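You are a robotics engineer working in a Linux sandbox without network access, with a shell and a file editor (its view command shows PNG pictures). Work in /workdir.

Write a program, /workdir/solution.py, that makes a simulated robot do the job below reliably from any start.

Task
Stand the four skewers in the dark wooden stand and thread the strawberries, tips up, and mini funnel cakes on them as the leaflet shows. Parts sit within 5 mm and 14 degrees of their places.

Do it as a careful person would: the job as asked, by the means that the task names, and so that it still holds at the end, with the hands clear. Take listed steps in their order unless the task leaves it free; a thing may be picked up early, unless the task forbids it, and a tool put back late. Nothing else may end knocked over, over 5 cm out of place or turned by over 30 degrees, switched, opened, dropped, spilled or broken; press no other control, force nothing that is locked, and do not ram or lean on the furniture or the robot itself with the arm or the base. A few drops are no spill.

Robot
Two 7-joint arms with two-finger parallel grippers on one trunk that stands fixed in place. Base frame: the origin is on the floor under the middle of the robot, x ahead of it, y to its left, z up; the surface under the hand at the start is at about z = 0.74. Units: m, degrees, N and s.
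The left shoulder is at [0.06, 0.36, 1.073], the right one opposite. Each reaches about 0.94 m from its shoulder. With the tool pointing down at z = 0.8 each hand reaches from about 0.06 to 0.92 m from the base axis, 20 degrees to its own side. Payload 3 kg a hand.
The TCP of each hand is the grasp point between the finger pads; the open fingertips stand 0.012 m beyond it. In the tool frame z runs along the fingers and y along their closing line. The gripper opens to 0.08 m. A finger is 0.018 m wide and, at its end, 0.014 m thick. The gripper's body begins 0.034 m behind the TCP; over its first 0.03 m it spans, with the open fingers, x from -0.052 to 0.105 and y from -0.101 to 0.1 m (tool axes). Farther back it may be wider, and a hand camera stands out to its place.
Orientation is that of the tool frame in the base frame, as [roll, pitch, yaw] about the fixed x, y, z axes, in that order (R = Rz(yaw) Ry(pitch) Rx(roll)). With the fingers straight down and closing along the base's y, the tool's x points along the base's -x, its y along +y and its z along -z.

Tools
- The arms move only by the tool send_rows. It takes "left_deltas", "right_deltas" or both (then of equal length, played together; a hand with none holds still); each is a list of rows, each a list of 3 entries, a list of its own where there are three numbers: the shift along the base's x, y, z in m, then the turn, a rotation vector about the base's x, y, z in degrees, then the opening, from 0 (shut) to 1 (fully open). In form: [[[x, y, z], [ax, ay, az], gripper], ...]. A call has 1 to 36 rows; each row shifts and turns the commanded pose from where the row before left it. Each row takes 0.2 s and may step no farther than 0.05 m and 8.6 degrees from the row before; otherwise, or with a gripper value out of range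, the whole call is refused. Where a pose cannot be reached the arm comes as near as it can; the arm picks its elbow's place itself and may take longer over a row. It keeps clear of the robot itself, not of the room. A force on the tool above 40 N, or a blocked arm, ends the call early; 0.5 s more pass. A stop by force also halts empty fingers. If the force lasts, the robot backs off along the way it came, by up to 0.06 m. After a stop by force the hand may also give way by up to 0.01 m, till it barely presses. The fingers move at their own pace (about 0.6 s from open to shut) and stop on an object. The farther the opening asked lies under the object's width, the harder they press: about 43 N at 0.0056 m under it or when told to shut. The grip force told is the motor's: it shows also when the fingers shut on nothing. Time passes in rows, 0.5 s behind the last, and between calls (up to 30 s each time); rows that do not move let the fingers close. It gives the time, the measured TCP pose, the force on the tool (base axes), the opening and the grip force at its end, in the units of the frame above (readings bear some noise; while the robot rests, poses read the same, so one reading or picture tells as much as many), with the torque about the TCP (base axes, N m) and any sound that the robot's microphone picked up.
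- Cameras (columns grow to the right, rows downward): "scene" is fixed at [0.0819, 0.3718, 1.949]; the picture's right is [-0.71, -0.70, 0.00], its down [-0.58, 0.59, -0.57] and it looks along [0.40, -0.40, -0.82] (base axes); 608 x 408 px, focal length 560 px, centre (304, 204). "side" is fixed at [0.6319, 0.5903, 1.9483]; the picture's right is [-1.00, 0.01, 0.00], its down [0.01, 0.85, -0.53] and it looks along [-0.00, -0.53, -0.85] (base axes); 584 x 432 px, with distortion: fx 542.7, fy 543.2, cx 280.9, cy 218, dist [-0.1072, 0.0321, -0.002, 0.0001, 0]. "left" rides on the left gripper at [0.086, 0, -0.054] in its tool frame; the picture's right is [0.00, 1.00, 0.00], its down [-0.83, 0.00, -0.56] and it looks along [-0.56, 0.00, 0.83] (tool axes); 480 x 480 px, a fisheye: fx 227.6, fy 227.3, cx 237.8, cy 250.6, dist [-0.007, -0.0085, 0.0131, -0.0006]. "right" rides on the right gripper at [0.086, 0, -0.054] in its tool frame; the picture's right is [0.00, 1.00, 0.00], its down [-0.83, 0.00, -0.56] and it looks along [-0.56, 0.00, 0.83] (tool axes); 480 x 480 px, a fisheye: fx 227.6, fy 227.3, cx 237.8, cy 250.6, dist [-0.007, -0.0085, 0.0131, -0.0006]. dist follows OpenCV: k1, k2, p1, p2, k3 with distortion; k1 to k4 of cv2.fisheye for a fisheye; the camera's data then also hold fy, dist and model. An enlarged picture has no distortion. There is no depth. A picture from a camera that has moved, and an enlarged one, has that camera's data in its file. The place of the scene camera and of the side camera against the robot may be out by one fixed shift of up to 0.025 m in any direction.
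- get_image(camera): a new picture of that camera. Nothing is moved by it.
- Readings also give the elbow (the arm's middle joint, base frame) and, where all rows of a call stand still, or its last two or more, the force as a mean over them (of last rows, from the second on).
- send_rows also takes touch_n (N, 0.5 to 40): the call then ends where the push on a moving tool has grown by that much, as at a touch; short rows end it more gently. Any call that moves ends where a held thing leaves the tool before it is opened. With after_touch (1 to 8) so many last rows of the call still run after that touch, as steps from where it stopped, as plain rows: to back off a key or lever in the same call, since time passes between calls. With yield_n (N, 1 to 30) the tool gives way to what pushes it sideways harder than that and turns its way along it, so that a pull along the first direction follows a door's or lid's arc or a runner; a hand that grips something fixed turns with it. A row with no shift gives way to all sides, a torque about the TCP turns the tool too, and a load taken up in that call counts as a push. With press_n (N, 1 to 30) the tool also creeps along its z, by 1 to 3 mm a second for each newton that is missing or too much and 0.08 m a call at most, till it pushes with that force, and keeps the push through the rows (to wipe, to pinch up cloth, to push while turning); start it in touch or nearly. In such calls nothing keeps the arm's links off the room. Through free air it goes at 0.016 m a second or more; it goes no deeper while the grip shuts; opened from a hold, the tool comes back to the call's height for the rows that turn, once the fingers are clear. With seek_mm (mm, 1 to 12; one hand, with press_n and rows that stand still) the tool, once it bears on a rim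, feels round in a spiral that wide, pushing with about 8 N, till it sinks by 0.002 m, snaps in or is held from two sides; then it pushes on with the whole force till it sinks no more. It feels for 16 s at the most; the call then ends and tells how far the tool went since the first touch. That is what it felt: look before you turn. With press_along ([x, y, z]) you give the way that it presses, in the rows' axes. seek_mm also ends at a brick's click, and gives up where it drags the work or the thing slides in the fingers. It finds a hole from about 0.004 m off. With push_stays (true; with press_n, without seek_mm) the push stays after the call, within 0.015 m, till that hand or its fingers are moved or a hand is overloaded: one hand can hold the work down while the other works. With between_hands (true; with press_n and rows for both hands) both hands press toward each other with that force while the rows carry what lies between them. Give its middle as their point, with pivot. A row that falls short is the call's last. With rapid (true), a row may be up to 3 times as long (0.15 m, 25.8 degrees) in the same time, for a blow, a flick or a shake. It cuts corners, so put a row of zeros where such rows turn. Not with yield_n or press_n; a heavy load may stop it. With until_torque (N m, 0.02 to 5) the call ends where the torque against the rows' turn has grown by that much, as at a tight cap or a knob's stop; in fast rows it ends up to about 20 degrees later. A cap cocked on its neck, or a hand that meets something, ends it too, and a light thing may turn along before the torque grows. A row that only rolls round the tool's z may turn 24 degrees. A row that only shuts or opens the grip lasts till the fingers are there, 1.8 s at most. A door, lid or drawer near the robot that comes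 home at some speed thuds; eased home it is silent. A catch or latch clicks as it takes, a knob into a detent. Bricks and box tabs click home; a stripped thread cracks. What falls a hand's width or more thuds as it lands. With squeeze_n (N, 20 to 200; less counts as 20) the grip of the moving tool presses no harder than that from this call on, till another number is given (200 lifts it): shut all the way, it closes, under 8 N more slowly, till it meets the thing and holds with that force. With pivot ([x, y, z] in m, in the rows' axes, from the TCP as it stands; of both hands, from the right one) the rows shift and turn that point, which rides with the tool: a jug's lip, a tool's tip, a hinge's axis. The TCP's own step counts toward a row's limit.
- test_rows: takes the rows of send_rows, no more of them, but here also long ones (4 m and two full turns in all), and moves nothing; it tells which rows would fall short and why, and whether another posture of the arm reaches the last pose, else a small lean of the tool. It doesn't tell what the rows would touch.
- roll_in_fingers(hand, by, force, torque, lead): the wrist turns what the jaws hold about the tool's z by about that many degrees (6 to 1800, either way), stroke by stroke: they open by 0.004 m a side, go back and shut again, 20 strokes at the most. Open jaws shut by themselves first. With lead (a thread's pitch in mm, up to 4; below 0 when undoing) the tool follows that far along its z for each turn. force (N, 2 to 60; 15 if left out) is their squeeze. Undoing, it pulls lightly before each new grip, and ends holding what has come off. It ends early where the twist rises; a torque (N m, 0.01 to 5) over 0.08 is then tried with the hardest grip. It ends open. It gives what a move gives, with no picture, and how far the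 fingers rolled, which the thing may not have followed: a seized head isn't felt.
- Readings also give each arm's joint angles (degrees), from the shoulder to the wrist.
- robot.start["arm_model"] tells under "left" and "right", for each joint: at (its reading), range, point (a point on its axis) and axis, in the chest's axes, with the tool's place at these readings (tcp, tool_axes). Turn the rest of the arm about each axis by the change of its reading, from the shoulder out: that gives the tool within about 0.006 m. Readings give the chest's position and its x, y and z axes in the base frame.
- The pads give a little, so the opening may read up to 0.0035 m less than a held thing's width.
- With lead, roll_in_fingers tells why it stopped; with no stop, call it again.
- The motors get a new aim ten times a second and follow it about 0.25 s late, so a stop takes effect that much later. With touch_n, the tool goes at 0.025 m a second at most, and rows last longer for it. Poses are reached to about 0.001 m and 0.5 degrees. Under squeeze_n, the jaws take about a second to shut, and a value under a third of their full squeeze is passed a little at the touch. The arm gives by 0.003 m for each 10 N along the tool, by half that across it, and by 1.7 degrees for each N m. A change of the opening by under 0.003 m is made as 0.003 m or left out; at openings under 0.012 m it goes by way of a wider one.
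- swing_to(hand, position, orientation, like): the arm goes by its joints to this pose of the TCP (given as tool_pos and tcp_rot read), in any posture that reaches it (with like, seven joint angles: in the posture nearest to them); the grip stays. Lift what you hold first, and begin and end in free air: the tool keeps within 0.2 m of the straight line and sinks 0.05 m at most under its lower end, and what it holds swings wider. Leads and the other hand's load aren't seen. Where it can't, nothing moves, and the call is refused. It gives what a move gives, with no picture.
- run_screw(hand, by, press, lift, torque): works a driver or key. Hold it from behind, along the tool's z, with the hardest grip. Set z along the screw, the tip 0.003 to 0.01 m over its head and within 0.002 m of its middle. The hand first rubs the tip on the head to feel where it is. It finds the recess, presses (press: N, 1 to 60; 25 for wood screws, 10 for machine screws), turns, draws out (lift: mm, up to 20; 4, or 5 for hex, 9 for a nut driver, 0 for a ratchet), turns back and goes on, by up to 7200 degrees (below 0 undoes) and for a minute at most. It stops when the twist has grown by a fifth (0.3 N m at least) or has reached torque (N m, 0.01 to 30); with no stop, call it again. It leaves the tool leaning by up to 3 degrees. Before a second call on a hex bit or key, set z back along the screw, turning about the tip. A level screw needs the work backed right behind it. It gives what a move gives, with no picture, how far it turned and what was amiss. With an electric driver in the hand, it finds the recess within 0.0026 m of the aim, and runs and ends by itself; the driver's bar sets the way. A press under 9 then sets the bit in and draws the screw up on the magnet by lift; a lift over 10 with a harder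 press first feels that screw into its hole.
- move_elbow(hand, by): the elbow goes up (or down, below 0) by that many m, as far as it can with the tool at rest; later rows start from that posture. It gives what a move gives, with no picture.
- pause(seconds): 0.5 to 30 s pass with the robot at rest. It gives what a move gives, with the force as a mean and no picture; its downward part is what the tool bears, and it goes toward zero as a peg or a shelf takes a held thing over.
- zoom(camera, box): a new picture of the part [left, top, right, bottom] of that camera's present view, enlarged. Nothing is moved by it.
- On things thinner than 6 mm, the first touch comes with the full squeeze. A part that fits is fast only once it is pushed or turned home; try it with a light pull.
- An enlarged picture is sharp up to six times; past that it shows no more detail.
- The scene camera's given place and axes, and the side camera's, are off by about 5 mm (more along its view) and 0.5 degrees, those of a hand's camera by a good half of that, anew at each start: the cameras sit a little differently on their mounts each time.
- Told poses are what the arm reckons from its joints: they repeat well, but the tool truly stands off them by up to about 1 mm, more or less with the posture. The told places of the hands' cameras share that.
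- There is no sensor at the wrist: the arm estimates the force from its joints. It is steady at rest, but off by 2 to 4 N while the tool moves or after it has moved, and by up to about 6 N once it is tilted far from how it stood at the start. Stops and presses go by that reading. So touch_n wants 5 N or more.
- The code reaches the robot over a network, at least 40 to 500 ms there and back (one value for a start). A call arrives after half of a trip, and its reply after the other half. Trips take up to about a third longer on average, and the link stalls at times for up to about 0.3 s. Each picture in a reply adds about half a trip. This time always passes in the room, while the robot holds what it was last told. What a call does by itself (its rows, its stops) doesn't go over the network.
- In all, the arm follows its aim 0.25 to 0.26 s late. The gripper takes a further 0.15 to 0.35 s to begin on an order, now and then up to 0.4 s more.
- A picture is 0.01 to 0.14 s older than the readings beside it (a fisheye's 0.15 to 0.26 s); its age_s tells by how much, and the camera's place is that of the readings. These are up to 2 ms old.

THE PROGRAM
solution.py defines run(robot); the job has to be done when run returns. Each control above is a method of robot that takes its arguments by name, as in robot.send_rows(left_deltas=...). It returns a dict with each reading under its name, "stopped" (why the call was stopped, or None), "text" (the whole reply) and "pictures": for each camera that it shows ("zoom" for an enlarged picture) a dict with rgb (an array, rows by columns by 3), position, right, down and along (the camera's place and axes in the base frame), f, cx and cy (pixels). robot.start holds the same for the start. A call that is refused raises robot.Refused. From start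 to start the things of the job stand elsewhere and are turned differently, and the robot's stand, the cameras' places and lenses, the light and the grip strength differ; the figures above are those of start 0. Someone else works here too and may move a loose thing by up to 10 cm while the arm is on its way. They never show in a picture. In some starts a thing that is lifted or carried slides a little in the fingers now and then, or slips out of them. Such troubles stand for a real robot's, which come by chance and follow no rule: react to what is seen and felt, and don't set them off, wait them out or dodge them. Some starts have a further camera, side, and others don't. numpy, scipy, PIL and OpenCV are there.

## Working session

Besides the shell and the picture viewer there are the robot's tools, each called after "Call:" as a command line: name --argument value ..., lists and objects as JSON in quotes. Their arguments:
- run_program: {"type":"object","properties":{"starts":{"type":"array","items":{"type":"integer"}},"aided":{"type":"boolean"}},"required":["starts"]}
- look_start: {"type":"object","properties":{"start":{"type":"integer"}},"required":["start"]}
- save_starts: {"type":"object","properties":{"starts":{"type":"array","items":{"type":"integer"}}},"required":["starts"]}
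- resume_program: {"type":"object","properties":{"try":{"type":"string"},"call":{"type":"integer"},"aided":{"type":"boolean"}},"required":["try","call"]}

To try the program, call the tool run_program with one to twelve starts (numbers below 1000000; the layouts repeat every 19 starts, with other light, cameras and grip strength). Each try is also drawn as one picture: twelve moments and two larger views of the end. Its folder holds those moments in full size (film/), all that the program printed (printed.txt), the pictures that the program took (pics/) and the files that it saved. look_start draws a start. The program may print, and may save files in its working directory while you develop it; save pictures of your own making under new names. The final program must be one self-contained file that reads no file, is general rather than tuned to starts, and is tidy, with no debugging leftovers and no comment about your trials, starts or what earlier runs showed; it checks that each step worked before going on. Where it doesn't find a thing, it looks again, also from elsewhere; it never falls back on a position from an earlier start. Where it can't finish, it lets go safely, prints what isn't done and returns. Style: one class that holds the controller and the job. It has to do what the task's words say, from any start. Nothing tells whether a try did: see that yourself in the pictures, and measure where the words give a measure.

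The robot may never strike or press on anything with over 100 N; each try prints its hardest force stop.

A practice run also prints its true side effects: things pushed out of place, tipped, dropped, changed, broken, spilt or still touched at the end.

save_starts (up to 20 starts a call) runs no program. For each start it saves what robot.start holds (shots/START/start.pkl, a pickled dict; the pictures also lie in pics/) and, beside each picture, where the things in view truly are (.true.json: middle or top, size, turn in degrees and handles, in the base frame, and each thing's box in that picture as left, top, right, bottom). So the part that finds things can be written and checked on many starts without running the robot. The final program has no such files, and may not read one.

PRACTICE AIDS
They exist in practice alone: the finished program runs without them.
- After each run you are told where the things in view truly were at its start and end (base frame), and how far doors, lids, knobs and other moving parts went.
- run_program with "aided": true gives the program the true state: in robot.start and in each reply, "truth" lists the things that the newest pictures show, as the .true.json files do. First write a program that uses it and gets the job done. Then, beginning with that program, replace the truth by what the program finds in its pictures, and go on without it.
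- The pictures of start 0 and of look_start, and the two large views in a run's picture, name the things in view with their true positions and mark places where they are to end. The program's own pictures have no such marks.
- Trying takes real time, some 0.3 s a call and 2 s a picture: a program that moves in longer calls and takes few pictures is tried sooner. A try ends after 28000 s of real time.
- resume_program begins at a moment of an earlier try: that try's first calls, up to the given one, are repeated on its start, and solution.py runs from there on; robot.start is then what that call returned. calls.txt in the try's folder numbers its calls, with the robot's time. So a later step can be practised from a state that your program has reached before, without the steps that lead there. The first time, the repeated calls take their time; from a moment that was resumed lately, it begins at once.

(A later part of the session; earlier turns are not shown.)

```bash
cd /workdir; cat src/a_head.py src/b_find.py
```

```text
"""Stand four skewers in their stand and thread strawberries and funnel cakes on them.

Lengths are in metres and angles in degrees unless a name or comment says otherwise.
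"""
from types import SimpleNamespace as Record

import cv2
import numpy as np
from scipy.ndimage import gaussian_filter1d, uniform_filter1d
from scipy.spatial.transform import Rotation

MM = 0.001
UP = np.array([0.0, 0.0, 1.0])

# The leaflet: what goes on the four skewers, lowest layer first.
LAYERS = (("berry", "cake", "cake", "berry"),
          ("cake", "berry", "berry", "cake"),
          ("berry", "cake", "cake", "berry"))

# Heights of the work place and sizes of the parts.
TABLE, BOARD, HOLDER, STAND = 0.740, 0.752, 0.776, 0.786
HOLE_PITCH = 0.075
FOOT, COLLAR_TOP = 0.024, 0.036
LENGTH = {"berry": 0.034, "cake": 0.016, "skewer": 0.132}
# Each part is made of convex bodies of revolution: (height, radius) in mm.
SHAPE = {
    "berry": [[(0, 16.3), (5, 18), (9, 18.3), (14, 17.6), (20, 16.1), (26, 13.4), (34, 8.7)]],
    "cake": [[(0, 20.5), (2, 23.5), (5, 25), (8, 25.2), (12, 24.6), (16, 19)]],
    "skewer": [[(36, 3), (120, 3), (132, 1.2)], [(24, 13.5), (36, 13.5)]],
    "holder": [[(0, 13), (24, 13)]],
    "hole": [[(0, 3.2)]],
}

# Where the fingers take a part (height on its axis), and how wide they come to it.
STANDING_GRASP = {"berry": 0.0138, "cake": 0.0138, "skewer": 0.104}
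LYING_GRASP = {"berry": 0.02, "cake": 0.008, "skewer": 0.1}
OPEN_WIDTH = {"berry": 0.05, "cake": 0.064, "skewer": 0.028}
# Soft food is felt for with ever narrower openings: the first one, the last one, and the force (N) that holds it.
FEEL = {"berry": (0.0385, 0.031, 0.45), "cake": (0.0535, 0.047, 0.9)}
FIRST_TOUCH = 0.22
# The fingers travel by whole millimetres, and squeeze on if they meet a thing before they have passed the opening
# asked. So on food they are asked for this much more than where they are to land.
SHORT_OF = 0.00025
FINGER_STIFFNESS = 3500  # N/m
# The share of a held part's outline that has to lie on edges.
HELD_MATCH = {"berry": 0.55, "cake": 0.35, "skewer": 0.4}

# The arms: shoulder, middle of the wrist's roll, resting place and its joint angles, how far the hand may go over
# to the other side, and where the survey pictures are taken.
ARMS = {"right": ((0.06, -0.36, 1.073), 45, (0.42, -0.44, 1.08), [-13, -32, 0, 149, 0, 64, -13], 0.32, (-0.5, -0.3, -0.1)),
        "left": ((0.06, 0.36, 1.073), -45, (0.38, 0.55, 1.08), [-31, -32, 0, 149, 0, 64, -31], 0.22, (0.4, 0.2, 0.0))}
FULL_WIDTH = 0.08
DOWN = np.diag([-1.0, 1.0, -1.0])
# The hand without its fingers, as cross-sections (z, x from, x to, y from, y to), with the air each piece needs.
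HAND = (([(-0.034, -0.024, 0.024, -0.102, 0.102), (-0.05, -0.032, 0.032, -0.102, 0.102),
          (-0.1, -0.032, 0.032, -0.102, 0.102)], 0.004),
        ([(-0.04, -0.052, -0.02, -0.022, 0.022), (-0.1, -0.052, -0.02, -0.022, 0.022)], 0.005),
        ([(-0.038, 0.066, 0.105, -0.022, 0.022), (-0.06, 0.03, 0.105, -0.022, 0.022),
          (-0.1, 0.03, 0.105, -0.022, 0.022)], 0.005),
        ([(-0.1, -0.05, 0.05, -0.05, 0.05), (-0.27, -0.09, 0.09, -0.09, 0.09)], 0.01))
# The forearm as balls of one radius: how far each lies along the wrist's hinge, and back toward the elbow.
FOREARM = np.array([(-0.02, 0), (0.035, 0), (0.085, 0), (0.085, 0.07), (0.06, 0.14), (0, 0.2), (0, 0.28)])
FOREARM_RADIUS = 0.066
# Sideways margins round obstacles, and what it costs a plan to have no more than that.
MARGINS, MARGIN_COSTS = (0.002, 0.004, 0.008, 0.014, 0.022), np.array([np.inf, 6.0, 2.5, 1.0, 0.3, 0.0])

# The hand camera's nominal mount and the middle of an open finger pad, in the tool frame.
MOUNT_AT = np.array([0.0862, 0.0, -0.0545])
MOUNT_AXES = np.array([[0, 1, 0], [-0.82688, 0, -0.56237], [-0.56237, 0, 0.82688]]).T
PAD_MIDDLE = np.array([-0.0016, 0.046, 0.0035])

# The grid of the maps seen from above.
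CELL = 0.002
GRID = np.dstack(np.meshgrid(np.arange(0.34, 0.96, CELL), np.arange(-0.8, 0.68, CELL), indexing="ij"))


def unit(v):
    v = np.asarray(v, float)
    return v / (np.linalg.norm(v, axis=-1, keepdims=True) + 1e-12)


def turn(vector):
    return Rotation.from_rotvec(vector, degrees=True).as_matrix()


def angle(a, b):
    return np.degrees(np.arccos(np.clip(unit(a) @ unit(b), -1, 1)))


def frame(axis):
    """Axes whose third is the given one."""
    x = unit(np.cross([0, 1, 0] if abs(axis[1]) < 0.9 else UP, axis))
    return np.array([x, np.cross(axis, x), axis]).T


def lathe(profile, n=40):
    a = np.linspace(0, 2 * np.pi, n, endpoint=False)
    return np.vstack([np.c_[r * np.cos(a), r * np.sin(a), np.full(n, h)] for h, r in profile]) * MM


def part(kind, at, axis=UP, girth=1.0):
    """A part with the middle of its lower end at `at`; girth scales its radius."""
    return Record(kind=kind, at=np.array(at, float), axis=unit(axis), girth=girth, match=0.0)


def along(thing, height):
    return thing.at + thing.axis * height


def middle(thing):
    return along(thing, LENGTH.get(thing.kind, 0) / 2)


def bodies(thing, shape=None):
    scale = [thing.girth, thing.girth, 1]
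    return [thing.at + lathe(p) * scale @ frame(thing.axis).T for p in shape or SHAPE[thing.kind]]


def fingers(width):
    """The tips and shanks of both fingers, in the form of HAND."""
    tip, shank = ((0.012, 0, 0.015), (-0.006, 0, 0.015)), ((-0.005, 0.006, 0.015), (-0.034, 0, 0.04))
    return [([(z, -0.0095, 0.0095, side * (width / 2 + inner), side * (width / 2 + outer))
              for z, inner, outer in rows], air) for side in (-1, 1) for rows, air in ((tip, 0.0012), (shank, 0.003))]


def corners(sections):
    return np.array([(x, y, s[0]) for s in sections for x in s[1:3] for y in s[3:5]])


def project(view, points):
    d = (points - view.at) @ view.axes
    return d[..., :2] / np.maximum(d[..., 2:], 1e-3) * view.f + view.centre


def rays(view, pixels):
    d = (np.asarray(pixels) - view.centre) / view.f
    return np.concatenate([d, np.ones(d.shape[:-1] + (1,))], axis=-1) @ view.axes.T


def sample(image, pixels, outside=0):
    p = np.asarray(pixels, np.float32)
    return cv2.remap(image, p[..., 0], p[..., 1], cv2.INTER_LINEAR, borderValue=(outside,) * 4)


def blur(image, sigma):
    return cv2.GaussianBlur(image.astype(np.float32), (0, 0), sigma)


def disc(radius):
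    n = int(round(radius))
    return cv2.getStructuringElement(cv2.MORPH_ELLIPSE, (2 * n + 1, 2 * n + 1))


def hide(mask, view, points, margin=0):
    """Clear what a convex body covers in a view's mask."""
    hull = cv2.convexHull(np.clip(project(view, points), -5000, 5000).round().astype(np.int32))
    cv2.fillConvexPoly(mask, hull, 0)
    if margin:
        cv2.polylines(mask, [hull], True, 0, 2 * margin)


def make_view(picture, shift, offset, white, width):
    """A hand camera's enlarged picture: brightness, redness, yellowness, true place and free pixels."""
    log = np.log(blur(picture["rgb"], 0.7) + 5)
    image = np.dstack([np.log(np.exp(log).mean(2)), -np.diff(log, axis=2) - white]).astype(np.float32)
    axes = Rotation.from_matrix(np.array([picture["right"], picture["down"], picture["along"]]).T).as_matrix()
    tool = axes @ MOUNT_AXES.T
    told = np.array(picture["position"]) - shift
    view = Record(image=image, rgb=picture["rgb"], at=told + tool @ offset, axes=axes, f=picture["f"],
                  centre=np.array([picture["cx"], picture["cy"]]) - 0.5, tcp=told - tool @ MOUNT_AT, tool=tool,
                  free=np.ones(image.shape[:2], np.uint8), close=False)
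    for sections, _ in fingers(width) + [(HAND[0][0][:2], 0)]:
        hide(view.free, view, view.tcp + corners(sections) @ tool.T, 1 + int(view.f / 200))
    return view


def outline(view, points, count):
    """Evenly spaced points of a convex body's outline: in space, in the picture, and their normals there."""
    pixels = project(view, points)
    i = cv2.convexHull(pixels.astype(np.float32), returnPoints=False)[:, 0]
    j = np.roll(i, -1)
    side = pixels[j] - pixels[i]
    length = np.linalg.norm(side, axis=1)
    start = np.r_[0, np.cumsum(length)]
    wanted = (np.arange(count) + 0.5) / count * start[-1]
    k = np.searchsorted(start, wanted) - 1
    space = points[i[k]] + ((wanted - start[k]) / length[k])[:, None] * (points[j[k]] - points[i[k]])
    at = project(view, space)
    normal = unit(side[k][:, ::-1] * [1, -1])
    normal *= np.sign(((at - pixels[i].mean(0)) * normal).sum(1))[:, None]
    return space, at, normal


def find_edges(view, at, normal, scale, reach, kind):
    """How far outside the given outline points (mm) the part's edge lies, and how clear it is (0 to 1)."""
    step, pad = 0.15, 16
    n = int(reach / step) + pad
    s = np.arange(-n, n + 1) * step
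    across = normal[:, ::-1] * [1, -1]
    spread = (-1.5, -0.75, 0, 0.75, 1.5) if kind == "skewer" else (-0.4, 0, 0.4)
    line = np.mean([sample(view.image, at[:, None] + (normal[:, None] * s[:, None] + across[:, None] * d)
                           * scale[:, None, None]) for d in spread], axis=0)
    line[..., 1] = np.minimum(line[..., 1], 0.85)
    sigma = max(1.0, 0.7 / (scale.mean() * step))
    fall = -gaussian_filter1d(line, sigma, axis=1, order=1) * sigma * 2.5

    def beyond(values):
        return np.roll(uniform_filter1d(values, 10, axis=1), -9, axis=1)

    if kind == "hole":
        clear = -fall[..., 0] / 0.3
    elif kind == "berry":
        clear = fall[..., 1] * np.clip((0.85 - beyond(line[..., 1])) / 0.3, 0.1, 1) / 0.15
        if view.close:
            clear = np.maximum(clear, np.minimum(np.linalg.norm(fall, axis=2) / 0.15, 1) * (beyond(line[..., 1]) < 0.6))
    elif kind == "cake":
        size = np.linalg.norm(fall, axis=2)
        warm = np.clip(np.roll(beyond(line[..., 2]), 18, axis=1) / 0.3, 0, 1)
        clear = np.minimum(size, 0.25) * np.clip(1 - beyond(size) / (size + 1e-3), 0, 1) * warm / 0.12
    else:
        clear = np.linalg.norm(fall, axis=2) / 0.06
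    clear, s = np.maximum(clear[:, pad:-pad], 0), s[pad:-pad]
    liked = np.sqrt(clear) * np.exp(-0.5 * (s / reach) ** 2)
    liked[:, 1:-1] *= (clear[:, 1:-1] >= clear[:, 2:]) & (clear[:, 1:-1] >= clear[:, :-2])
    k, row = liked[:, 1:-1].argmax(1) + 1, np.arange(len(at))
    a, b, c = clear[row, k - 1], clear[row, k], clear[row, k + 1]
    offset = s[k] + step * np.clip(0.5 * (a - c) / np.minimum(a - 2 * b + c, -1e-9), -0.5, 0.5)
    return offset, np.minimum(b, 1) * (liked[row, k] > 0)


def fit(guess, views, reaches=(5, 3, 2, 1.5, 1), shift=10.0, lean=30.0, girth=0.02, shape=None, pivot=None):
    """Fit a part's outlines to the edges in the views.

    shift (mm, one value or one a base axis), lean (about the point `pivot` up its axis) and girth tell how
    far the guess may be out. The result's match is the share of the outline that lies on edges.
    """
    kind = guess.kind
    pivot = LENGTH.get(kind, 0) / 2 if pivot is None else pivot
    noise = {"cake": 0.7, "berry": 0.5}.get(kind, 0.2)
    prior = np.r_[np.ones(3) / shift, np.ones(2) / lean, 1 / girth] ** 2
    thing, moved = part(kind, guess.at, guess.axis, guess.girth), np.zeros(6)
    for reach in reaches:
        centre, tilts = along(thing, pivot), frame(thing.axis)[:, :2]
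        solids, rows, offsets, clear = bodies(thing, shape), [], [], []
        for view in views:
            for k, solid in enumerate(solids):
                free = view.free.copy()
                for other in solids[:k]:
                    hide(free, view, other, 3)
                space, at, normal = outline(view, solid, 24 if kind == "hole" else 60)
                seen = sample(free, at[None])[0] > 0
                if seen.any():
                    space, at, normal = space[seen], at[seen], normal[seen]
                    scale = view.f / ((space - view.at) @ view.axes[:, 2]) * MM
                    offset, weight = find_edges(view, at, normal, scale, reach, kind)
                    out = np.c_[normal, -((at - view.centre) * normal).sum(1) / view.f] @ view.axes.T
                    arm = (space - centre) / MM
                    radial = arm - np.outer(arm @ thing.axis, thing.axis)
                    rows.append(np.c_[out, np.radians(np.cross(arm, out) @ tilts), (radial * out).sum(1)])
                    offsets.append(offset)
                    clear.append(weight)
        if not rows:
            return thing
        rows, offsets, clear = np.vstack(rows), np.concatenate(offsets), np.concatenate(clear)
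        change = np.zeros(6)
        for slack in np.geomspace(max(reach, noise), max(reach / 4, noise), 5):
            weight = 0.15 * clear / (1 + ((offsets - rows @ change) / slack) ** 2) ** 2 / noise ** 2
            change = np.linalg.solve(rows.T * weight @ rows + np.diag(prior), rows.T * weight @ offsets - prior * moved)
        moved += change
        axis = turn(tilts @ change[3:5]) @ thing.axis
        thing = part(kind, centre + change[:3] * MM - axis * pivot, axis, thing.girth * (1 + change[5]))
        thing.match = np.mean(clear * np.exp(-0.5 * ((offsets - rows @ change) / (1.3 * noise)) ** 2))
    return thing


def camera_offset(views):
    """Where a hand camera truly sits against its nominal mount, from the open pads; None if they aren't clear."""
    view, grey = views[0], blur(np.max([v.rgb.max(2) for v in views], axis=0), 0.8)
    sights = []
    for side in (-1, 1):
        u, v = project(view, view.tcp + view.tool @ (PAD_MIDDLE * [1, side, 1])).astype(int)
        left, top = max(u - 60, 0), max(v - 65, 0)
        crop = grey[top:v + 65, left:u + 60]
        # The pad's edge lies where the darkest pixels' brightness climbs fastest.
        levels = np.percentile(crop, np.arange(8, 16, 0.25))
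        edge = levels[2 + (levels[4:] - levels[:-4]).argmax()]
        mask = cv2.morphologyEx(np.uint8(crop < edge), cv2.MORPH_OPEN, np.ones((5, 5)))
        count, _, stats, centres = cv2.connectedComponentsWithStats(mask)
        if count < 2:
            return None
        k = 1 + stats[1:, cv2.CC_STAT_AREA].argmax()
        sights.append(rays(view, centres[k] + [left, top]) @ view.tool)
    depth = 2 * PAD_MIDDLE[1] / (sights[1][1] - sights[0][1])
    offset = PAD_MIDDLE * [1, 0, 1] - depth * np.mean(sights, axis=0) - MOUNT_AT
    level = depth * np.linalg.norm((sights[1] - sights[0])[[0, 2]])
    return offset if level < 0.0015 and np.linalg.norm(offset) < 0.016 else None


def overhead(views, z, grid=GRID):
    """Brightness, redness, yellowness and roughness at height z, mostly from the steepest view of each cell."""
    points = np.dstack([grid, np.full(grid.shape[:2], z)])
    total, weights = 0, 1e-9
    for view in views:
        pixels = project(view, points)
        bright = view.image[..., 0]
        size = 0.002 * view.f / (view.at[2] - np.mean(z))
        rough = np.abs(blur(bright, 0.3 * size) - blur(bright, 1.3 * size))
        weight = sample(view.free, pixels) * unit(view.at - points)[..., 2] ** 16
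        total = total + sample(blur(np.dstack([view.image, rough]), 0.3 * size), pixels) * weight[..., None]
        weights = weights + weight
    return (total / weights[..., None]).astype(np.float32)


def ring_mean(image, inner, outer, sector=None):
    """The mean of a map over a ring round each cell, or over one of the ring's eight sectors."""
    n = int(outer / CELL) + 1
    x, y = np.mgrid[-n:n + 1, -n:n + 1] * CELL
    radius = np.hypot(x, y)
    kernel = np.clip((outer - radius) / CELL + 0.5, 0, 1) * np.clip((radius - inner) / CELL + 0.5, 0, 1)
    if sector is not None:
        kernel *= np.maximum(np.cos(np.arctan2(y, x) - sector * np.pi / 4) - 0.8, 0)
    return cv2.filter2D(image.astype(np.float32), -1, kernel / kernel.sum())


def peaks(score, least, apart):
    """The places of a map's peaks, best first."""
    score, found = score.copy(), []
    while score.max() > least and len(found) < 16:
        place = GRID[np.unravel_index(score.argmax(), score.shape)]
        found.append((place, score.max()))
        score[np.linalg.norm(GRID - place, axis=2) < apart] = 0
    return found


def likeness(kind, views, level):
    """A map of how much each place looks like the middle of a berry, a cake or a standing skewer's collar."""
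    if kind == "skewer":
        top = overhead(views, HOLDER + COLLAR_TOP - FOOT)
        pale = top[..., 0] - 1.5 * top[..., 2]
        steps = np.sort([ring_mean(pale, 0.008, 0.012, k) - ring_mean(pale, 0.015, 0.019, k) for k in range(8)], 0)
        wood = ring_mean((top[..., 2] > 0.25) & (top[..., 1] < 0.6), 0, 0.012) > 0.9
        return 3 * steps[1:4].mean(0) * wood
    top = overhead(views, level + (0.012 if kind == "berry" else 0.009))
    red, yellow, rough = top[..., 1], top[..., 2], top[..., 3]
    if kind == "berry":
        cloth = (red > 0.25) & (red < 1.2) & (yellow < 0.25)
        return ring_mean(np.clip((red - 0.6) / 0.6, 0, 1), 0, 0.018) - ring_mean(cloth, 0.026, 0.036)
    crust = np.clip((rough - 0.015) / 0.04, 0, 1) * (yellow > 0.4) * (red < 0.8)
    crust *= np.clip((red - np.median(red[yellow > 0.4]) + 0.02) / 0.1, 0.2, 1)
    filled = np.sort([ring_mean(crust, 0.008, 0.024, k) for k in range(8)], 0)
    return filled[:4].mean(0) * (1 - ring_mean(crust, 0.029, 0.035))


def find_board(views):
    """The board's middle, its half sizes and its axes (depth, length); None if it isn't seen."""
    wood = np.uint8(overhead(views, BOARD)[..., 2] > 0.3)
    count, labels, stats, _ = cv2.connectedComponentsWithStats(cv2.morphologyEx(wood, cv2.MORPH_OPEN, disc(1)))
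    if count < 2 or stats[1:, cv2.CC_STAT_AREA].max() * CELL ** 2 < 0.08:
        return None
    cells = GRID[labels == 1 + stats[1:, cv2.CC_STAT_AREA].argmax()]
    ways = [turn([0, 0, yaw])[:2, :2] for yaw in np.arange(-20, 20, 0.25)]
    axes = min(ways, key=lambda w: np.ptp(np.percentile(cells[::5] @ w[:, 0], [1.5, 98.5])))
    local, limits = cells @ axes, np.zeros((2, 2))
    for k in (0, 1):
        strips = np.round(local[:, 1 - k] / 0.01)
        ends = np.array([[local[strips == s, k].min(), local[strips == s, k].max()] for s in np.unique(strips)])
        for side in (0, 1):
            end = ends[:, side]
            end = end[np.abs(end - (end.max() if side else end.min())) < 0.08]
            votes = np.abs(end[:, None] - end) < 0.003
            limits[k, side] = np.median(end[votes[votes.sum(1).argmax()]])
    return Record(middle=axes @ limits.mean(1), half=np.diff(limits)[:, 0] / 2 + CELL / 2, axes=axes)


def outside(box, points):
    """How far points lie outside a box seen from above; below zero inside it."""
    return (np.abs((points[..., :2] - box.middle) @ box.axes) - box.half).max(-1)


def find_holes(views, board):
    """Four dark spots in a row on dark wood, from the robot's left to its right; None if there are none."""
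    top = overhead(views, STAND)
    dark = (ring_mean(top[..., 0], 0.005, 0.009) - ring_mean(top[..., 0], 0, 0.0025)) * (outside(board, GRID) < 0)
    dark = cv2.dilate(np.clip(dark, 0, 0.3) * (ring_mean(top[..., 2] < 0.4, 0, 0.02) > 0.8), disc(1))
    best, holes = 0.08, None
    for yaw in np.arange(-15, 15.1, 1.0):
        steps = np.outer([1.5, 0.5, -0.5, -1.5], turn([0, 0, yaw])[:2, 1]) * HOLE_PITCH
        shifted = np.sort([np.roll(dark, -np.round(s / CELL).astype(int), (0, 1)) for s in steps], axis=0)
        score = blur(0.6 * shifted[0] + 0.4 * shifted.mean(0), 0.7)
        if score.max() > best:
            best, holes = score.max(), GRID[np.unravel_index(score.argmax(), score.shape)] + steps
    return None if holes is None else np.c_[holes, np.full(4, STAND)]
```

```bash
cd /workdir; cat src/b_plan.py
```

```text
def shell(width):
    """Points on the surface of the hand with its fingers so far apart, and the air that each needs below it."""
    points, airs = [], []
    for sections, air in fingers(width) + list(HAND):
        pitch = max(0.004, 1.5 * air)
        table = np.array(sections[::-1])
        levels = np.linspace(table[0, 0], table[-1, 0], 2 + int(np.ptp(table[:, 0]) / pitch))
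        for z in levels:
            x0, x1, y0, y1 = (np.interp(z, table[:, 0], table[:, k]) for k in range(1, 5))
            face = np.dstack(np.meshgrid(np.linspace(x0, x1, 2 + int((x1 - x0) / pitch)),
                                         np.linspace(y0, y1, 2 + int(abs(y1 - y0) / pitch)), z))
            rim = np.ones(face.shape[:2], bool)
            rim[1:-1, 1:-1] = z == levels[-1]
            points.append(face[rim])
            airs.append(np.full(rim.sum(), air))
    return np.vstack(points).astype(np.float32), np.concatenate(airs).astype(np.float32)


def cells(points):
    index = np.round((points[..., :2] - GRID[0, 0]) / CELL).astype(int)
    return np.clip(index[..., 0], 0, GRID.shape[0] - 1), np.clip(index[..., 1], 0, GRID.shape[1] - 1)


def raise_to(heights, thing):
    """Enter a part in a height map."""
    for solid, profile in zip(bodies(thing), SHAPE[thing.kind]):
        rings = solid.reshape(len(profile), -1, 3)
        for pair in zip(rings, rings[1:]):
            points, covered = np.vstack(pair), np.zeros(heights.shape, np.uint8)
            cv2.fillConvexPoly(covered, cv2.convexHull(np.int32(np.transpose(cells(points)[::-1]))), 1)
            np.maximum(heights, covered * np.float32(points[:, 2].max()), out=heights)


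def room_costs(widened, places, axes, width):
    """What each pose of the hand costs for its nearness to things; infinite where it touches them."""
    points, air = shell(width)
    levels = np.zeros(len(places), int)
    for first in range(0, len(places), 100):
        some = slice(first, first + 100)
        world = points @ np.float32(axes[some]).transpose(0, 2, 1) + np.float32(places[some])[:, None]
        below = cells(world)
        levels[some] = sum((world[..., 2] - air > heights[below]).all(1) for heights in widened.hand)
    return MARGIN_COSTS[levels]


def lean_to(start, end):
    """The shortest turn from one direction to another, as a rotation vector."""
    return unit(np.cross(start, end) + [0, 1e-9, 0]) * angle(start, end)


def tool_axes(yaw, pitch=0.0):
    """The tool with a level closing line; a positive pitch raises its camera's side."""
    return turn([0, 0, yaw]) @ DOWN @ turn([0, pitch, 0])


def lean_and_yaw(hand, place, axes):
    """How the tool leans, its yaw counted within the wrist's range, and how far that is from the range's middle."""
    lean = lean_to(-UP, axes[:, 2])
    level = turn(-lean) @ axes @ DOWN
    easy = np.degrees(np.arctan2(*(place - hand.shoulder)[1::-1])) + hand.easy_roll
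    strain = (np.degrees(np.arctan2(level[1, 0], level[0, 0])) - easy + 180) % 360 - 180
    return lean, easy + strain, abs(strain)


def spare_reach(hand, place, pointing=-UP):
    """How much farther the arm could stretch with the tool at this place."""
    flange = place - 0.207 * pointing - hand.shoulder
    ahead = (flange * pointing).sum(-1)
    stretch = np.hypot(ahead, np.sqrt(np.maximum((flange ** 2).sum(-1) - ahead ** 2, 0)) - 0.088)
    return np.minimum(0.719 - stretch, hand.crossing + (flange + hand.shoulder)[..., 1] * np.sign(hand.shoulder[1]))


def dot(a, b):
    return (a * b).sum(-1, keepdims=True)


def posture(hand, places, axes):
    """The arm at these poses with its elbow up.

    Gives the balls of the forearm, the sines of the wrist's bend downward and sideways, and how far the
    wrist's roll is from the middle of its range.
    """
    pointing = axes[..., 2]
    wrist = flange = places - 0.207 * pointing - hand.shoulder
    forward = unit(flange * [1, 1, 0])
    for _ in range(6):
        natural = unit(np.cross(np.cross(wrist, UP), pointing))
        across = forward - dot(forward, pointing) * pointing
        bend = dot(across, natural)
        out = unit(across + natural * np.maximum(0.1 - bend, 0))
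        wrist = flange - 0.088 * out
        span = np.sqrt(dot(wrist, wrist))
        dip = np.arccos(np.minimum((span ** 2 + 0.0476) / (0.7856 * span), 1)) - np.arcsin(wrist[:, 2:] / span) + 0.211
        forward = unit(wrist * [1, 1, 0]) * np.cos(dip) - UP * np.sin(dip)
    hinge = np.cross(pointing, out)
    roll = np.degrees(np.arctan2(dot(axes[..., 0], hinge), -dot(axes[..., 0], out)))[:, 0]
    balls = (wrist + hand.shoulder)[:, None] + FOREARM @ np.stack([hinge, -forward], axis=1)
    return Record(balls=balls, bend=bend[:, 0], sideways=np.linalg.norm(across - bend * natural, axis=1),
                  strain=np.abs((roll - hand.easy_roll + 180) % 360 - 180))


def arm_costs(hand, widened, places, axes, steepest):
    """What each pose, with the way up from it, costs the arm; infinite where it can't be had."""
    arm = posture(hand, places, axes)
    tilt = np.degrees(np.arccos(np.clip(-axes[:, 2, 2], -1, 1)))
    spare = np.minimum(*(spare_reach(hand, p, axes[..., 2]) for p in (places, places * [1, 1, 0] + 0.99 * UP)))
    clear = (arm.balls[..., 2] - FOREARM_RADIUS > widened.arm[cells(arm.balls)]).all(1)
    # A wrist that is nearly straight would flip over if it were bent sideways.
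    steady = (arm.bend > 0.1) | (arm.bend > -0.25) & (arm.sideways < 0.12)
    able = clear & steady & (tilt < steepest) & (arm.strain < 148) & (spare > 0.012)
    costs = 0.015 * tilt + 1.2 * (arm.strain / 148) ** 4 + 60 * np.maximum(0.03 - spare, 0)
    return np.where(able, costs + 3 * np.maximum(0.25 - arm.bend, 0), np.inf)


def between(hand, start, end, step):
    """Poses in even steps from one pose to another, the wrist rolling within its range."""
    (lean0, yaw0, _), (lean1, yaw1, _) = lean_and_yaw(hand, *start), lean_and_yaw(hand, *end)
    turning = abs(yaw1 - yaw0) + np.linalg.norm(lean1 - lean0)
    count = int(max(np.linalg.norm(end[0] - start[0]) / step, turning / min(8, 250 * step + 1))) + 1
    return [(start[0] + s * (end[0] - start[0]), turn(lean0 + s * (lean1 - lean0)) @ tool_axes(yaw0 + s * (yaw1 - yaw0)))
            for s in np.arange(1, count + 1) / count]


def into_tool(thing, place, axes):
    return part(thing.kind, (thing.at - place) @ axes, thing.axis @ axes, thing.girth)


def out_of_tool(held, place, axes):
    return part(held.kind, place + axes @ held.at, axes @ held.axis, held.girth)


def pitch_of(held):
    """The tool's pitch at which a held part stands upright."""
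    return np.degrees(np.arctan2(held.axis[0], -held.axis[2]))


def ranked(hand, options, widened, kind, steepest=52, slanted=True):
    """The options whose hand poses are free and within the arm's range, cheapest first."""
    if not options:
        return []
    places, axes = np.array([o.place for o in options]), np.array([o.axes for o in options])
    costs = arm_costs(hand, widened, places, axes, steepest)
    able = np.isfinite(costs)
    drawn_back = places - 0.025 * slanted * axes[..., 2] + 0.003 * UP
    costs[able] += np.maximum(*(room_costs(widened, p[able], axes[able], OPEN_WIDTH[kind]) for p in (places, drawn_back)))
    for option, cost in zip(options, costs):
        option.cost += cost
    return sorted((o for o in options if np.isfinite(o.cost) and lean_and_yaw(hand, o.place, o.axes)[2] < 160),
                  key=lambda o: o.cost)
```

```bash
cd /workdir; sed -n 1,350p src/c_job.py
```

```text
class Trouble(Exception):
    """A step did not work."""


class SkewerJob:
    """Drives both arms and does the job."""

    def __init__(self, robot):
        self.robot, self.reading = robot, robot.start
        self.hands = []
        for name, (shoulder, easy_roll, rest, rest_joints, crossing, survey) in ARMS.items():
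            hand = Record(name=name, shoulder=np.array(shoulder), easy_roll=easy_roll, rest=np.array(rest),
                          rest_joints=rest_joints, crossing=crossing, survey=survey, width=FULL_WIDTH, held=None,
                          offset=np.zeros(3), white=np.zeros(2), calibrated=False)
            hand.aim = self.pose(hand)
            hand.lens = robot.start["pictures"].get(name) or robot.get_image(camera=name)["pictures"][name]
            hand.shift = hand.lens["position"] - hand.aim[0] - hand.aim[1] @ MOUNT_AT
            self.hands.append(hand)
        self.board = self.stand = self.holes = self.ground = self.fence = None
        self.loose, self.holders, self.setbacks = [], [], []
        self.stacks = [[] for _ in range(4)]

    # ----- Moving -----

    def pose(self, hand):
        axes = Rotation.from_euler("xyz", self.reading[hand.name + "_tcp_rot"], degrees=True).as_matrix()
        return np.array(self.reading[hand.name + "_tool_pos"]), axes

    def opening(self, hand):
        return self.reading[hand.name + "_grip_width"]

    def rows(self, hand, poses):
        return [[(b[0] - a[0]).tolist(), Rotation.from_matrix(b[1] @ a[1].T).as_rotvec(degrees=True).tolist(),
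                 hand.width / FULL_WIDTH] for a, b in zip([hand.aim] + poses, poses)]

    def move(self, hand, waypoints, step=0.04, **options):
        """Go through the waypoints. Returns whether a touch that was asked for ended the move."""
        poses = [hand.aim]
        for waypoint in waypoints:
            poses += between(hand, poses[-1], waypoint, step)
        poses = poses[1:] + poses[-1:]
        for first in range(0, len(poses), 36):
            some = poses[first:first + 36]
            self.reading = self.robot.send_rows(**{hand.name + "_deltas": self.rows(hand, some)}, **options)
            hand.aim, stopped = some[-1], self.reading["stopped"]
            if not stopped and self.miss(hand) > 0.002:
                self.reading = self.robot.pause(seconds=0.6)
            miss = self.miss(hand)
            if stopped or miss > 0.002:
                hand.aim = self.pose(hand)
            if stopped and "touch_n" in options and "as much as was asked" in stopped:
                return True
            if stopped or miss > 0.006:
                raise Trouble(f"the {hand.name} arm stopped: {stopped or 'it fell short'}")
        return False

    def miss(self, hand):
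        """How far the hand is from where it was sent; a turn counts by what it does 0.1 m from the TCP."""
        place, axes = self.pose(hand)
        return max(np.linalg.norm(place - hand.aim[0]), 0.1 * np.abs(axes - hand.aim[1]).max())

    def shift(self, hand, by, step=0.02, **options):
        return self.move(hand, [(hand.aim[0] + by, hand.aim[1])], step, **options)

    def set_width(self, hand, width):
        """Give the fingers an opening; returns the grip force."""
        rows = [[[0, 0, 0], [0, 0, 0], width / FULL_WIDTH]] * 2
        self.reading = self.robot.send_rows(**{hand.name + "_deltas": rows})
        hand.width = width
        if self.reading["stopped"]:
            hand.aim = self.pose(hand)
        return self.reading[hand.name + "_grip_force"]

    def grip_force(self, hand):
        return np.mean([self.set_width(hand, hand.width) for _ in range(3)])

    def route(self, hand, goal):
        """Waypoints to a pose: up, across above everything on the way, and down."""
        points = shell(max(hand.width, self.opening(hand)))[0]
        if hand.held:
            points = np.vstack([points] + bodies(hand.held))
        level = min(hand.aim[0][2], goal[0][2])
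        if self.ground is not None:
            heights = self.heights(fenced=False)
            for_hand, for_arm = (cv2.dilate(heights, disc(margin / CELL)) for margin in (0.016, FOREARM_RADIUS))
            for place, axes in between(hand, hand.aim, goal, 0.02):
                world = points @ axes.T + [place[0], place[1], 0]
                balls = posture(hand, place[None], axes[None]).balls[0] - place[2] * UP
                level = max(level, (for_hand[cells(world)] - world[:, 2]).max() + (0.03 if hand.held else 0.018),
                            (for_arm[cells(balls)] - balls[:, 2]).max() + FOREARM_RADIUS + 0.01)
        return [(np.r_[place[:2], level], axes) for place, axes in (hand.aim, goal) if level - place[2] > 0.001] + [goal]

    def twisted(self, hand):
        """Whether the roll joints of the upper arm or of the wrist have wound far against each other."""
        joints = self.reading[hand.name + "_joint angles"]
        return abs(joints[2]) > 40 or abs(joints[4]) > 100

    def park(self, hand):
        """Take a hand to its rest, and untwist the arm there."""
        if np.linalg.norm(hand.aim[0] - hand.rest) > 0.01:
            if not self.worked(self.move, hand, self.route(hand, (hand.rest, DOWN))):
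                self.shift(hand, UP * max(0.98 - hand.aim[0][2], 0))
        if self.twisted(hand) or np.linalg.norm(hand.aim[0] - hand.rest) > 0.01:
            self.reading = self.robot.swing_to(hand=hand.name, position=hand.rest.tolist(), orientation=[180, 0, 180],
                                               like=hand.rest_joints)
            hand.aim = self.pose(hand)

    def travel(self, hand, place, axes=DOWN):
        """Take a hand to a pose, the other hand going to its rest first."""
        for other in self.hands:
            if other is not hand:
                self.park(other)
        self.move(hand, self.route(hand, (place, axes)), 0.03 if hand.held else 0.045)

    # ----- Looking -----

    def picture(self, hand, points, margin=0.0):
        """An enlarged picture of the hand's camera that takes in these points and a margin round them."""
        place, axes = self.pose(hand)
        d = ((np.asarray(points) - place) @ axes - MOUNT_AT - hand.offset) @ MOUNT_AXES
        pixels = unit(d[:, :2]) * np.arctan2(np.hypot(d[:, 0], d[:, 1]), d[:, 2])[:, None] * hand.lens["f"]
        room = margin / np.linalg.norm(d, axis=1)[:, None] * hand.lens["f"]
        pixels = np.vstack([pixels - room, pixels + room]) + [hand.lens["cx"], hand.lens["cy"]]
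        size = int(np.clip(np.ptp(pixels, axis=0).max(), 80, 340))
        left, top = np.clip((pixels.min(0) + pixels.max(0) - size) / 2, 0, 480 - size).astype(int).tolist()
        return self.robot.zoom(camera=hand.name, box=[left, top, left + size, top + size])["pictures"]["zoom"]

    def view(self, hand, picture):
        return make_view(picture, hand.shift, hand.offset, hand.white, self.opening(hand))

    def look(self, hand, points, margin):
        return self.view(hand, self.picture(hand, np.vstack(points), margin))

    def survey(self, ahead):
        """Look over the whole work place with both hands; on the way each finds out how its camera sits."""
        views = []
        for hand in self.hands:
            pictures, pads = [], []
            self.set_width(hand, FULL_WIDTH)
            for y in hand.survey:
                self.travel(hand, np.array([ahead, y, 1.04]))
                pictures.append(self.picture(hand, [[ahead - 0.18, y, BOARD], [ahead + 0.45, y, BOARD]]))
                if not hand.calibrated:
                    place, axes = self.pose(hand)
                    pads.append(self.picture(hand, place + np.array([[0, -0.066, 0], [0, 0.066, 0]]) @ axes.T))
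            if not hand.calibrated:
                offset = camera_offset([self.view(hand, p) for p in pads])
                if offset is None:
                    raise Trouble(f"the {hand.name} camera doesn't see the finger pads clearly")
                tints = np.vstack([self.view(hand, p).image[::4, ::4, 1:].reshape(-1, 2) for p in pictures])
                hand.white = np.median(tints[tints[:, 1] < np.median(tints[:, 1])], axis=0)
                hand.offset, hand.calibrated = offset, True
            views += [self.view(hand, p) for p in pictures]
        if not any(self.stacks):
            board = find_board(views)
            holes = board and find_holes(views, board)
            if holes is None:
                raise Trouble("the board with the stand was not found")
            self.board, self.holes = board, holes
            row = unit(self.holes[0] - self.holes[3])[:2]
            self.stand = Record(middle=self.holes.mean(0)[:2], half=[0.042, 0.152],
                                axes=np.array([[row[1], -row[0]], row]).T)
        self.take_stock(self.without_stacks(views))

    def level(self, places):
        """The height of what a loose part at these places rests on."""
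        return np.select([outside(self.stand, places) < 0, outside(self.board, places) < 0.002], [STAND, BOARD], TABLE)

    def without_stacks(self, views):
        for view in views:
            for thing in sum(self.stacks, []):
                for solid in bodies(thing):
                    hide(view.free, view, solid, 2 + int(view.f / 80))
        return views

    def spot(self, kind, views):
        """Rough places of the loose parts of a kind, each with its likeness as its match."""
        depth = (GRID - self.board.middle) @ self.board.axes[:, 0]
        score = likeness(kind, views, np.maximum(self.level(GRID), BOARD)) * (depth < self.board.half[0] + 0.02)
        found = []
        for place, value in peaks(score, 0.35 if kind == "skewer" else 0.27, 0.032):
            thing = part(kind, np.r_[place, self.level(place)])
            if kind == "skewer":
                value *= 2 * self.best_fit(thing, sorted(views, key=lambda v: abs(v.at[1] - place[1]))[:2]).match
            thing.match = value
            found.append(thing)
        return found

    def doubt(self, thing):
        """How often a step has failed with a part at this place."""
        return sum(np.linalg.norm(place - middle(thing)[:2]) < 0.02 for place in self.setbacks)

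    def take_stock(self, views):
        """Enter the loose parts and the fixed obstacles that the views show."""
        self.loose = []
        for kind, total in (("berry", 6), ("cake", 6), ("skewer", 4)):
            wanted = total - sum(thing.kind == kind for stack in self.stacks for thing in stack)
            found = [f for f in self.spot(kind, views)
                     if all(np.linalg.norm(f.at[:2] - t.at[:2]) > 0.03 for t in self.loose)]
            spare = int(kind == "skewer" and wanted > 0)
            self.loose += sorted(found, key=lambda f: -f.match * 0.7 ** self.doubt(f))[:wanted + spare]
        ground = self.level(GRID)
        top = overhead(views, BOARD)
        cloth = (top[..., 1] > 0.25) & (top[..., 2] < 0.3) & (outside(self.board, GRID) > 0.02)
        depth, aside = np.moveaxis((GRID - self.board.middle) @ self.board.axes, 2, 0)
        behind = depth - self.board.half[0]
        for thing in self.loose:
            cloth &= np.linalg.norm(GRID - thing.at[:2], axis=2) > 0.027
        cloth = cv2.morphologyEx(np.uint8(cloth & (behind < 0)), cv2.MORPH_OPEN, disc(1))
        inside = cv2.distanceTransform(cv2.morphologyEx(cloth, cv2.MORPH_CLOSE, disc(8)), cv2.DIST_L2, 3) * CELL
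        ground = np.where(inside > 0, TABLE + np.minimum(0.015 + 1.2 * inside, 0.06), ground)
        leaflet = (behind > 0.005) & (np.abs((GRID - self.stand.middle) @ self.stand.axes[:, 1]) < 0.21)
        self.fence = np.where(leaflet, TABLE + 0.02 + 4 * behind, 0) + 2.0 * (
            (behind > 0.1) | (np.abs(aside) > self.board.half[1] + 0.22))
        self.ground = ground.astype(np.float32)

    def heights(self, without=(), fenced=True):
        """The height of everything on the work place, seen from above."""
        heights = np.maximum(self.ground, self.fence, dtype=np.float32) if fenced else self.ground.copy()
        for thing in self.loose + self.holders + sum(self.stacks, []):
            if not any(thing is other for other in without):
                raise_to(heights, thing)
        return heights

    def widened(self, without=()):
        """The heights with everything widened by each of the hand's margins, and by the forearm's radius."""
        heights = self.heights(without)
        return Record(hand=[cv2.dilate(heights, disc(margin / CELL)) for margin in MARGINS],
                      arm=cv2.dilate(heights, disc(FOREARM_RADIUS / CELL)))

    def viewpoints(self, hand, spot):
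        """Three free places from which a hand sees a spot from well apart."""
        level = 0.97 if spot[2] > 0.8 else 0.93
        places = spot * [1, 1, 0] + np.array([[x, y, level] for x in np.arange(-0.12, 0.05, 0.02)
                                              for y in np.arange(-0.14, 0.15, 0.02)])
        costs = room_costs(self.widened(), places, np.array([DOWN] * len(places)), FULL_WIDTH)
        costs[spare_reach(hand, places) < 0.015] = np.inf
        sight = (spot - places) @ DOWN
        costs += 1.0 * (np.abs(sight[:, 0]) > 0.6 * sight[:, 2])
        if not np.isfinite(costs).any():
            return []
        chosen = [places[np.argmin(costs + 30 * np.linalg.norm(places[:, :2] - spot[:2] - wanted, axis=1))]
                  for wanted in ([-0.03, 0.11], [0.03, 0], [-0.03, -0.11])]
        return chosen if abs(hand.aim[0][1] - chosen[0][1]) < abs(hand.aim[0][1] - chosen[2][1]) else chosen[::-1]

    def inspect(self, thing, wide=False):
        """Three close views of a part, and if asked for a wider one with each."""
        centre = middle(thing)
        hand = max(self.hands, key=lambda h: min(spare_reach(h, np.r_[centre[:2], 0.93]), 0.04)
                   + 0.001 * (h.name == "right") + 0.002 * (np.linalg.norm(h.aim[0] - h.rest) > 0.01))
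        views, wider = [], []
        hand.width = FULL_WIDTH
        if self.twisted(hand):
            self.park(hand)
        for place in self.viewpoints(hand, centre):
            self.travel(hand, place)
            views.append(self.look(hand, bodies(thing), 0.022))
            if wide:
                wider.append(self.look(hand, [centre], 0.12))
        return views, wider

    def measure(self, thing):
        """Find a loose part's pose, and enter any food that has come to lie near it."""
        views, wider = map(self.without_stacks, self.inspect(thing, wide=True))
        centre = middle(thing)[:2]
        near = [f for f in self.spot(thing.kind, views) if np.linalg.norm(f.at[:2] - centre) < 0.025]
        if not near:
            raise Trouble(f"the {thing.kind} is not where it was seen")
        found = self.best_fit(near[0], views)
        if found.match < (0.3 if thing.kind == "skewer" else 0.4):
            raise Trouble(f"the {thing.kind}'s outline is not clear")
        vars(thing).update(vars(found))
        for other in self.spot("berry", wider) + self.spot("cake", wider):
            if other.match > 0.5 and np.linalg.norm(other.at[:2] - centre) < 0.1 and all(
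                    np.linalg.norm(other.at[:2] - middle(t)[:2]) > 0.03 for t in self.loose):
                self.loose.append(other)

    def best_fit(self, rough, views):
        """Fit a part to the views whichever way it leans; one that sits flat is set exactly upright."""
        kind, half = rough.kind, LENGTH[rough.kind] / 2
        if kind == "skewer":
            return fit(rough, views, (3, 2, 1.5, 1), shift=[3, 3, 1], lean=0.5, girth=0.001, pivot=FOOT)
        axes = [UP, -UP] + [turn([0, 0, heading]) @ turn([0, tilt, 0]) @ UP for heading in range(0, 360, 45)
                            for tilt in ((30, 105) if kind == "berry" else (20, 55))]
        centre = np.r_[rough.at[:2], (max(BOARD, rough.at[2]) + rough.at[2]) / 2 + half]
        found = max((fit(part(kind, centre - half * a, a), views, (7, 5, 3, 2)) for a in axes
                     if kind == "berry" or a[2] > 0), key=lambda f: f.match)
        found = fit(found, views, (2, 1.5, 1.5))
        centre = middle(found)
        level = self.level(centre)
        if angle(found.axis, UP) < 11 and abs(centre[2] - half - level) < 0.0025:
            flat = part(kind, np.r_[centre[:2], level], UP, found.girth)
            return fit(flat, views, (2, 1.5), shift=[5, 5, 0.02], lean=0.02)
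        return found

    def see_held(self, hand, also=(), resting=False):
        """Find the held part between the fingers. Returns the view, and how far the part has moved and turned."""
        held, kind = hand.held, hand.held.kind
        thing = out_of_tool(held, *self.pose(hand))
        solids = np.vstack(bodies(thing))
        view = self.look(hand, [solids, solids - 0.015 * UP, *also], 0.008 if not also else 0.012)
        close = Record(**{**vars(view), "at": MOUNT_AT + hand.offset, "axes": MOUNT_AXES, "close": True})
        pivot = -held.at @ held.axis if kind == "skewer" else 0.01

        def attempt(slide, tilt):
            axis = turn([0, tilt, 0]) @ held.axis
            guess = part(kind, along(held, pivot) - axis * pivot - slide * UP @ view.tool, axis, held.girth)
            found = fit(guess, [close], (4, 3, 2, 1.5, 1), shift=[2, 0.4, 0.3 if resting else 1.5], lean=[1, 2.5],
                        girth=0.01 if resting else 0.001, pivot=pivot)
            return found.match - (0.06 if kind == "skewer" else 0.15) * bool(slide or tilt), found

        tries = [attempt(0, 0)]
        if not resting and kind == "skewer":
            tries += [attempt(slide * MM, tilt) for slide in range(0, 25, 4) for tilt in (-5, 0, 5)]
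        elif not resting and tries[0][0] < HELD_MATCH[kind] + 0.05:
            tries += [attempt(slide * MM, tilt) for slide in range(-4, 13, 4) for tilt in (-20, 0, 20)]
            tries += [attempt(0, tilt) for tilt in range(36, 325, 12) if kind == "berry"]
        match, found = max(tries, key=lambda t: t[0])
        if match < HELD_MATCH[kind]:
            raise Trouble(f"the {kind} is not seen between the fingers")
        hand.held = found
        return view, view.tool @ (middle(found) - middle(held)), angle(found.axis, held.axis)

    def next_on(self, kind, index):
        """The next part at a hole of the stand, as it sits when it is home."""
        if kind == "skewer":
            return part(kind, self.holes[index] - FOOT * UP)
        below = self.stacks[index][-1]
        return part(kind, along(below, COLLAR_TOP if below.kind == "skewer" else LENGTH[below.kind]))

    def confirm(self, kind, index):
        """Look whether the next part at a hole of the stand is home, and enter it if it is."""
        home = self.next_on(kind, index)
        self.stacks[index].append(home)
        try:
            views, _ = self.inspect(home)
        finally:
            self.stacks[index].pop()
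        found = fit(home, views, (4, 3, 2, 1.5), shift=2, lean=3, girth=0.001 if kind == "skewer" else 0.02)
        if found.match < 0.32 or np.linalg.norm(middle(found) - middle(home)) > 0.005:
            raise Trouble(f"no {kind} is seen at place {index + 1}")
        self.stacks[index].append(home)

    # ----- Planning -----

    def grasps(self, hand, thing, widened):
        """The free ways for a hand to take a part, cheapest first."""
        heading, tilt = np.degrees(np.arctan2(thing.axis[1], thing.axis[0])), angle(thing.axis, UP)
```

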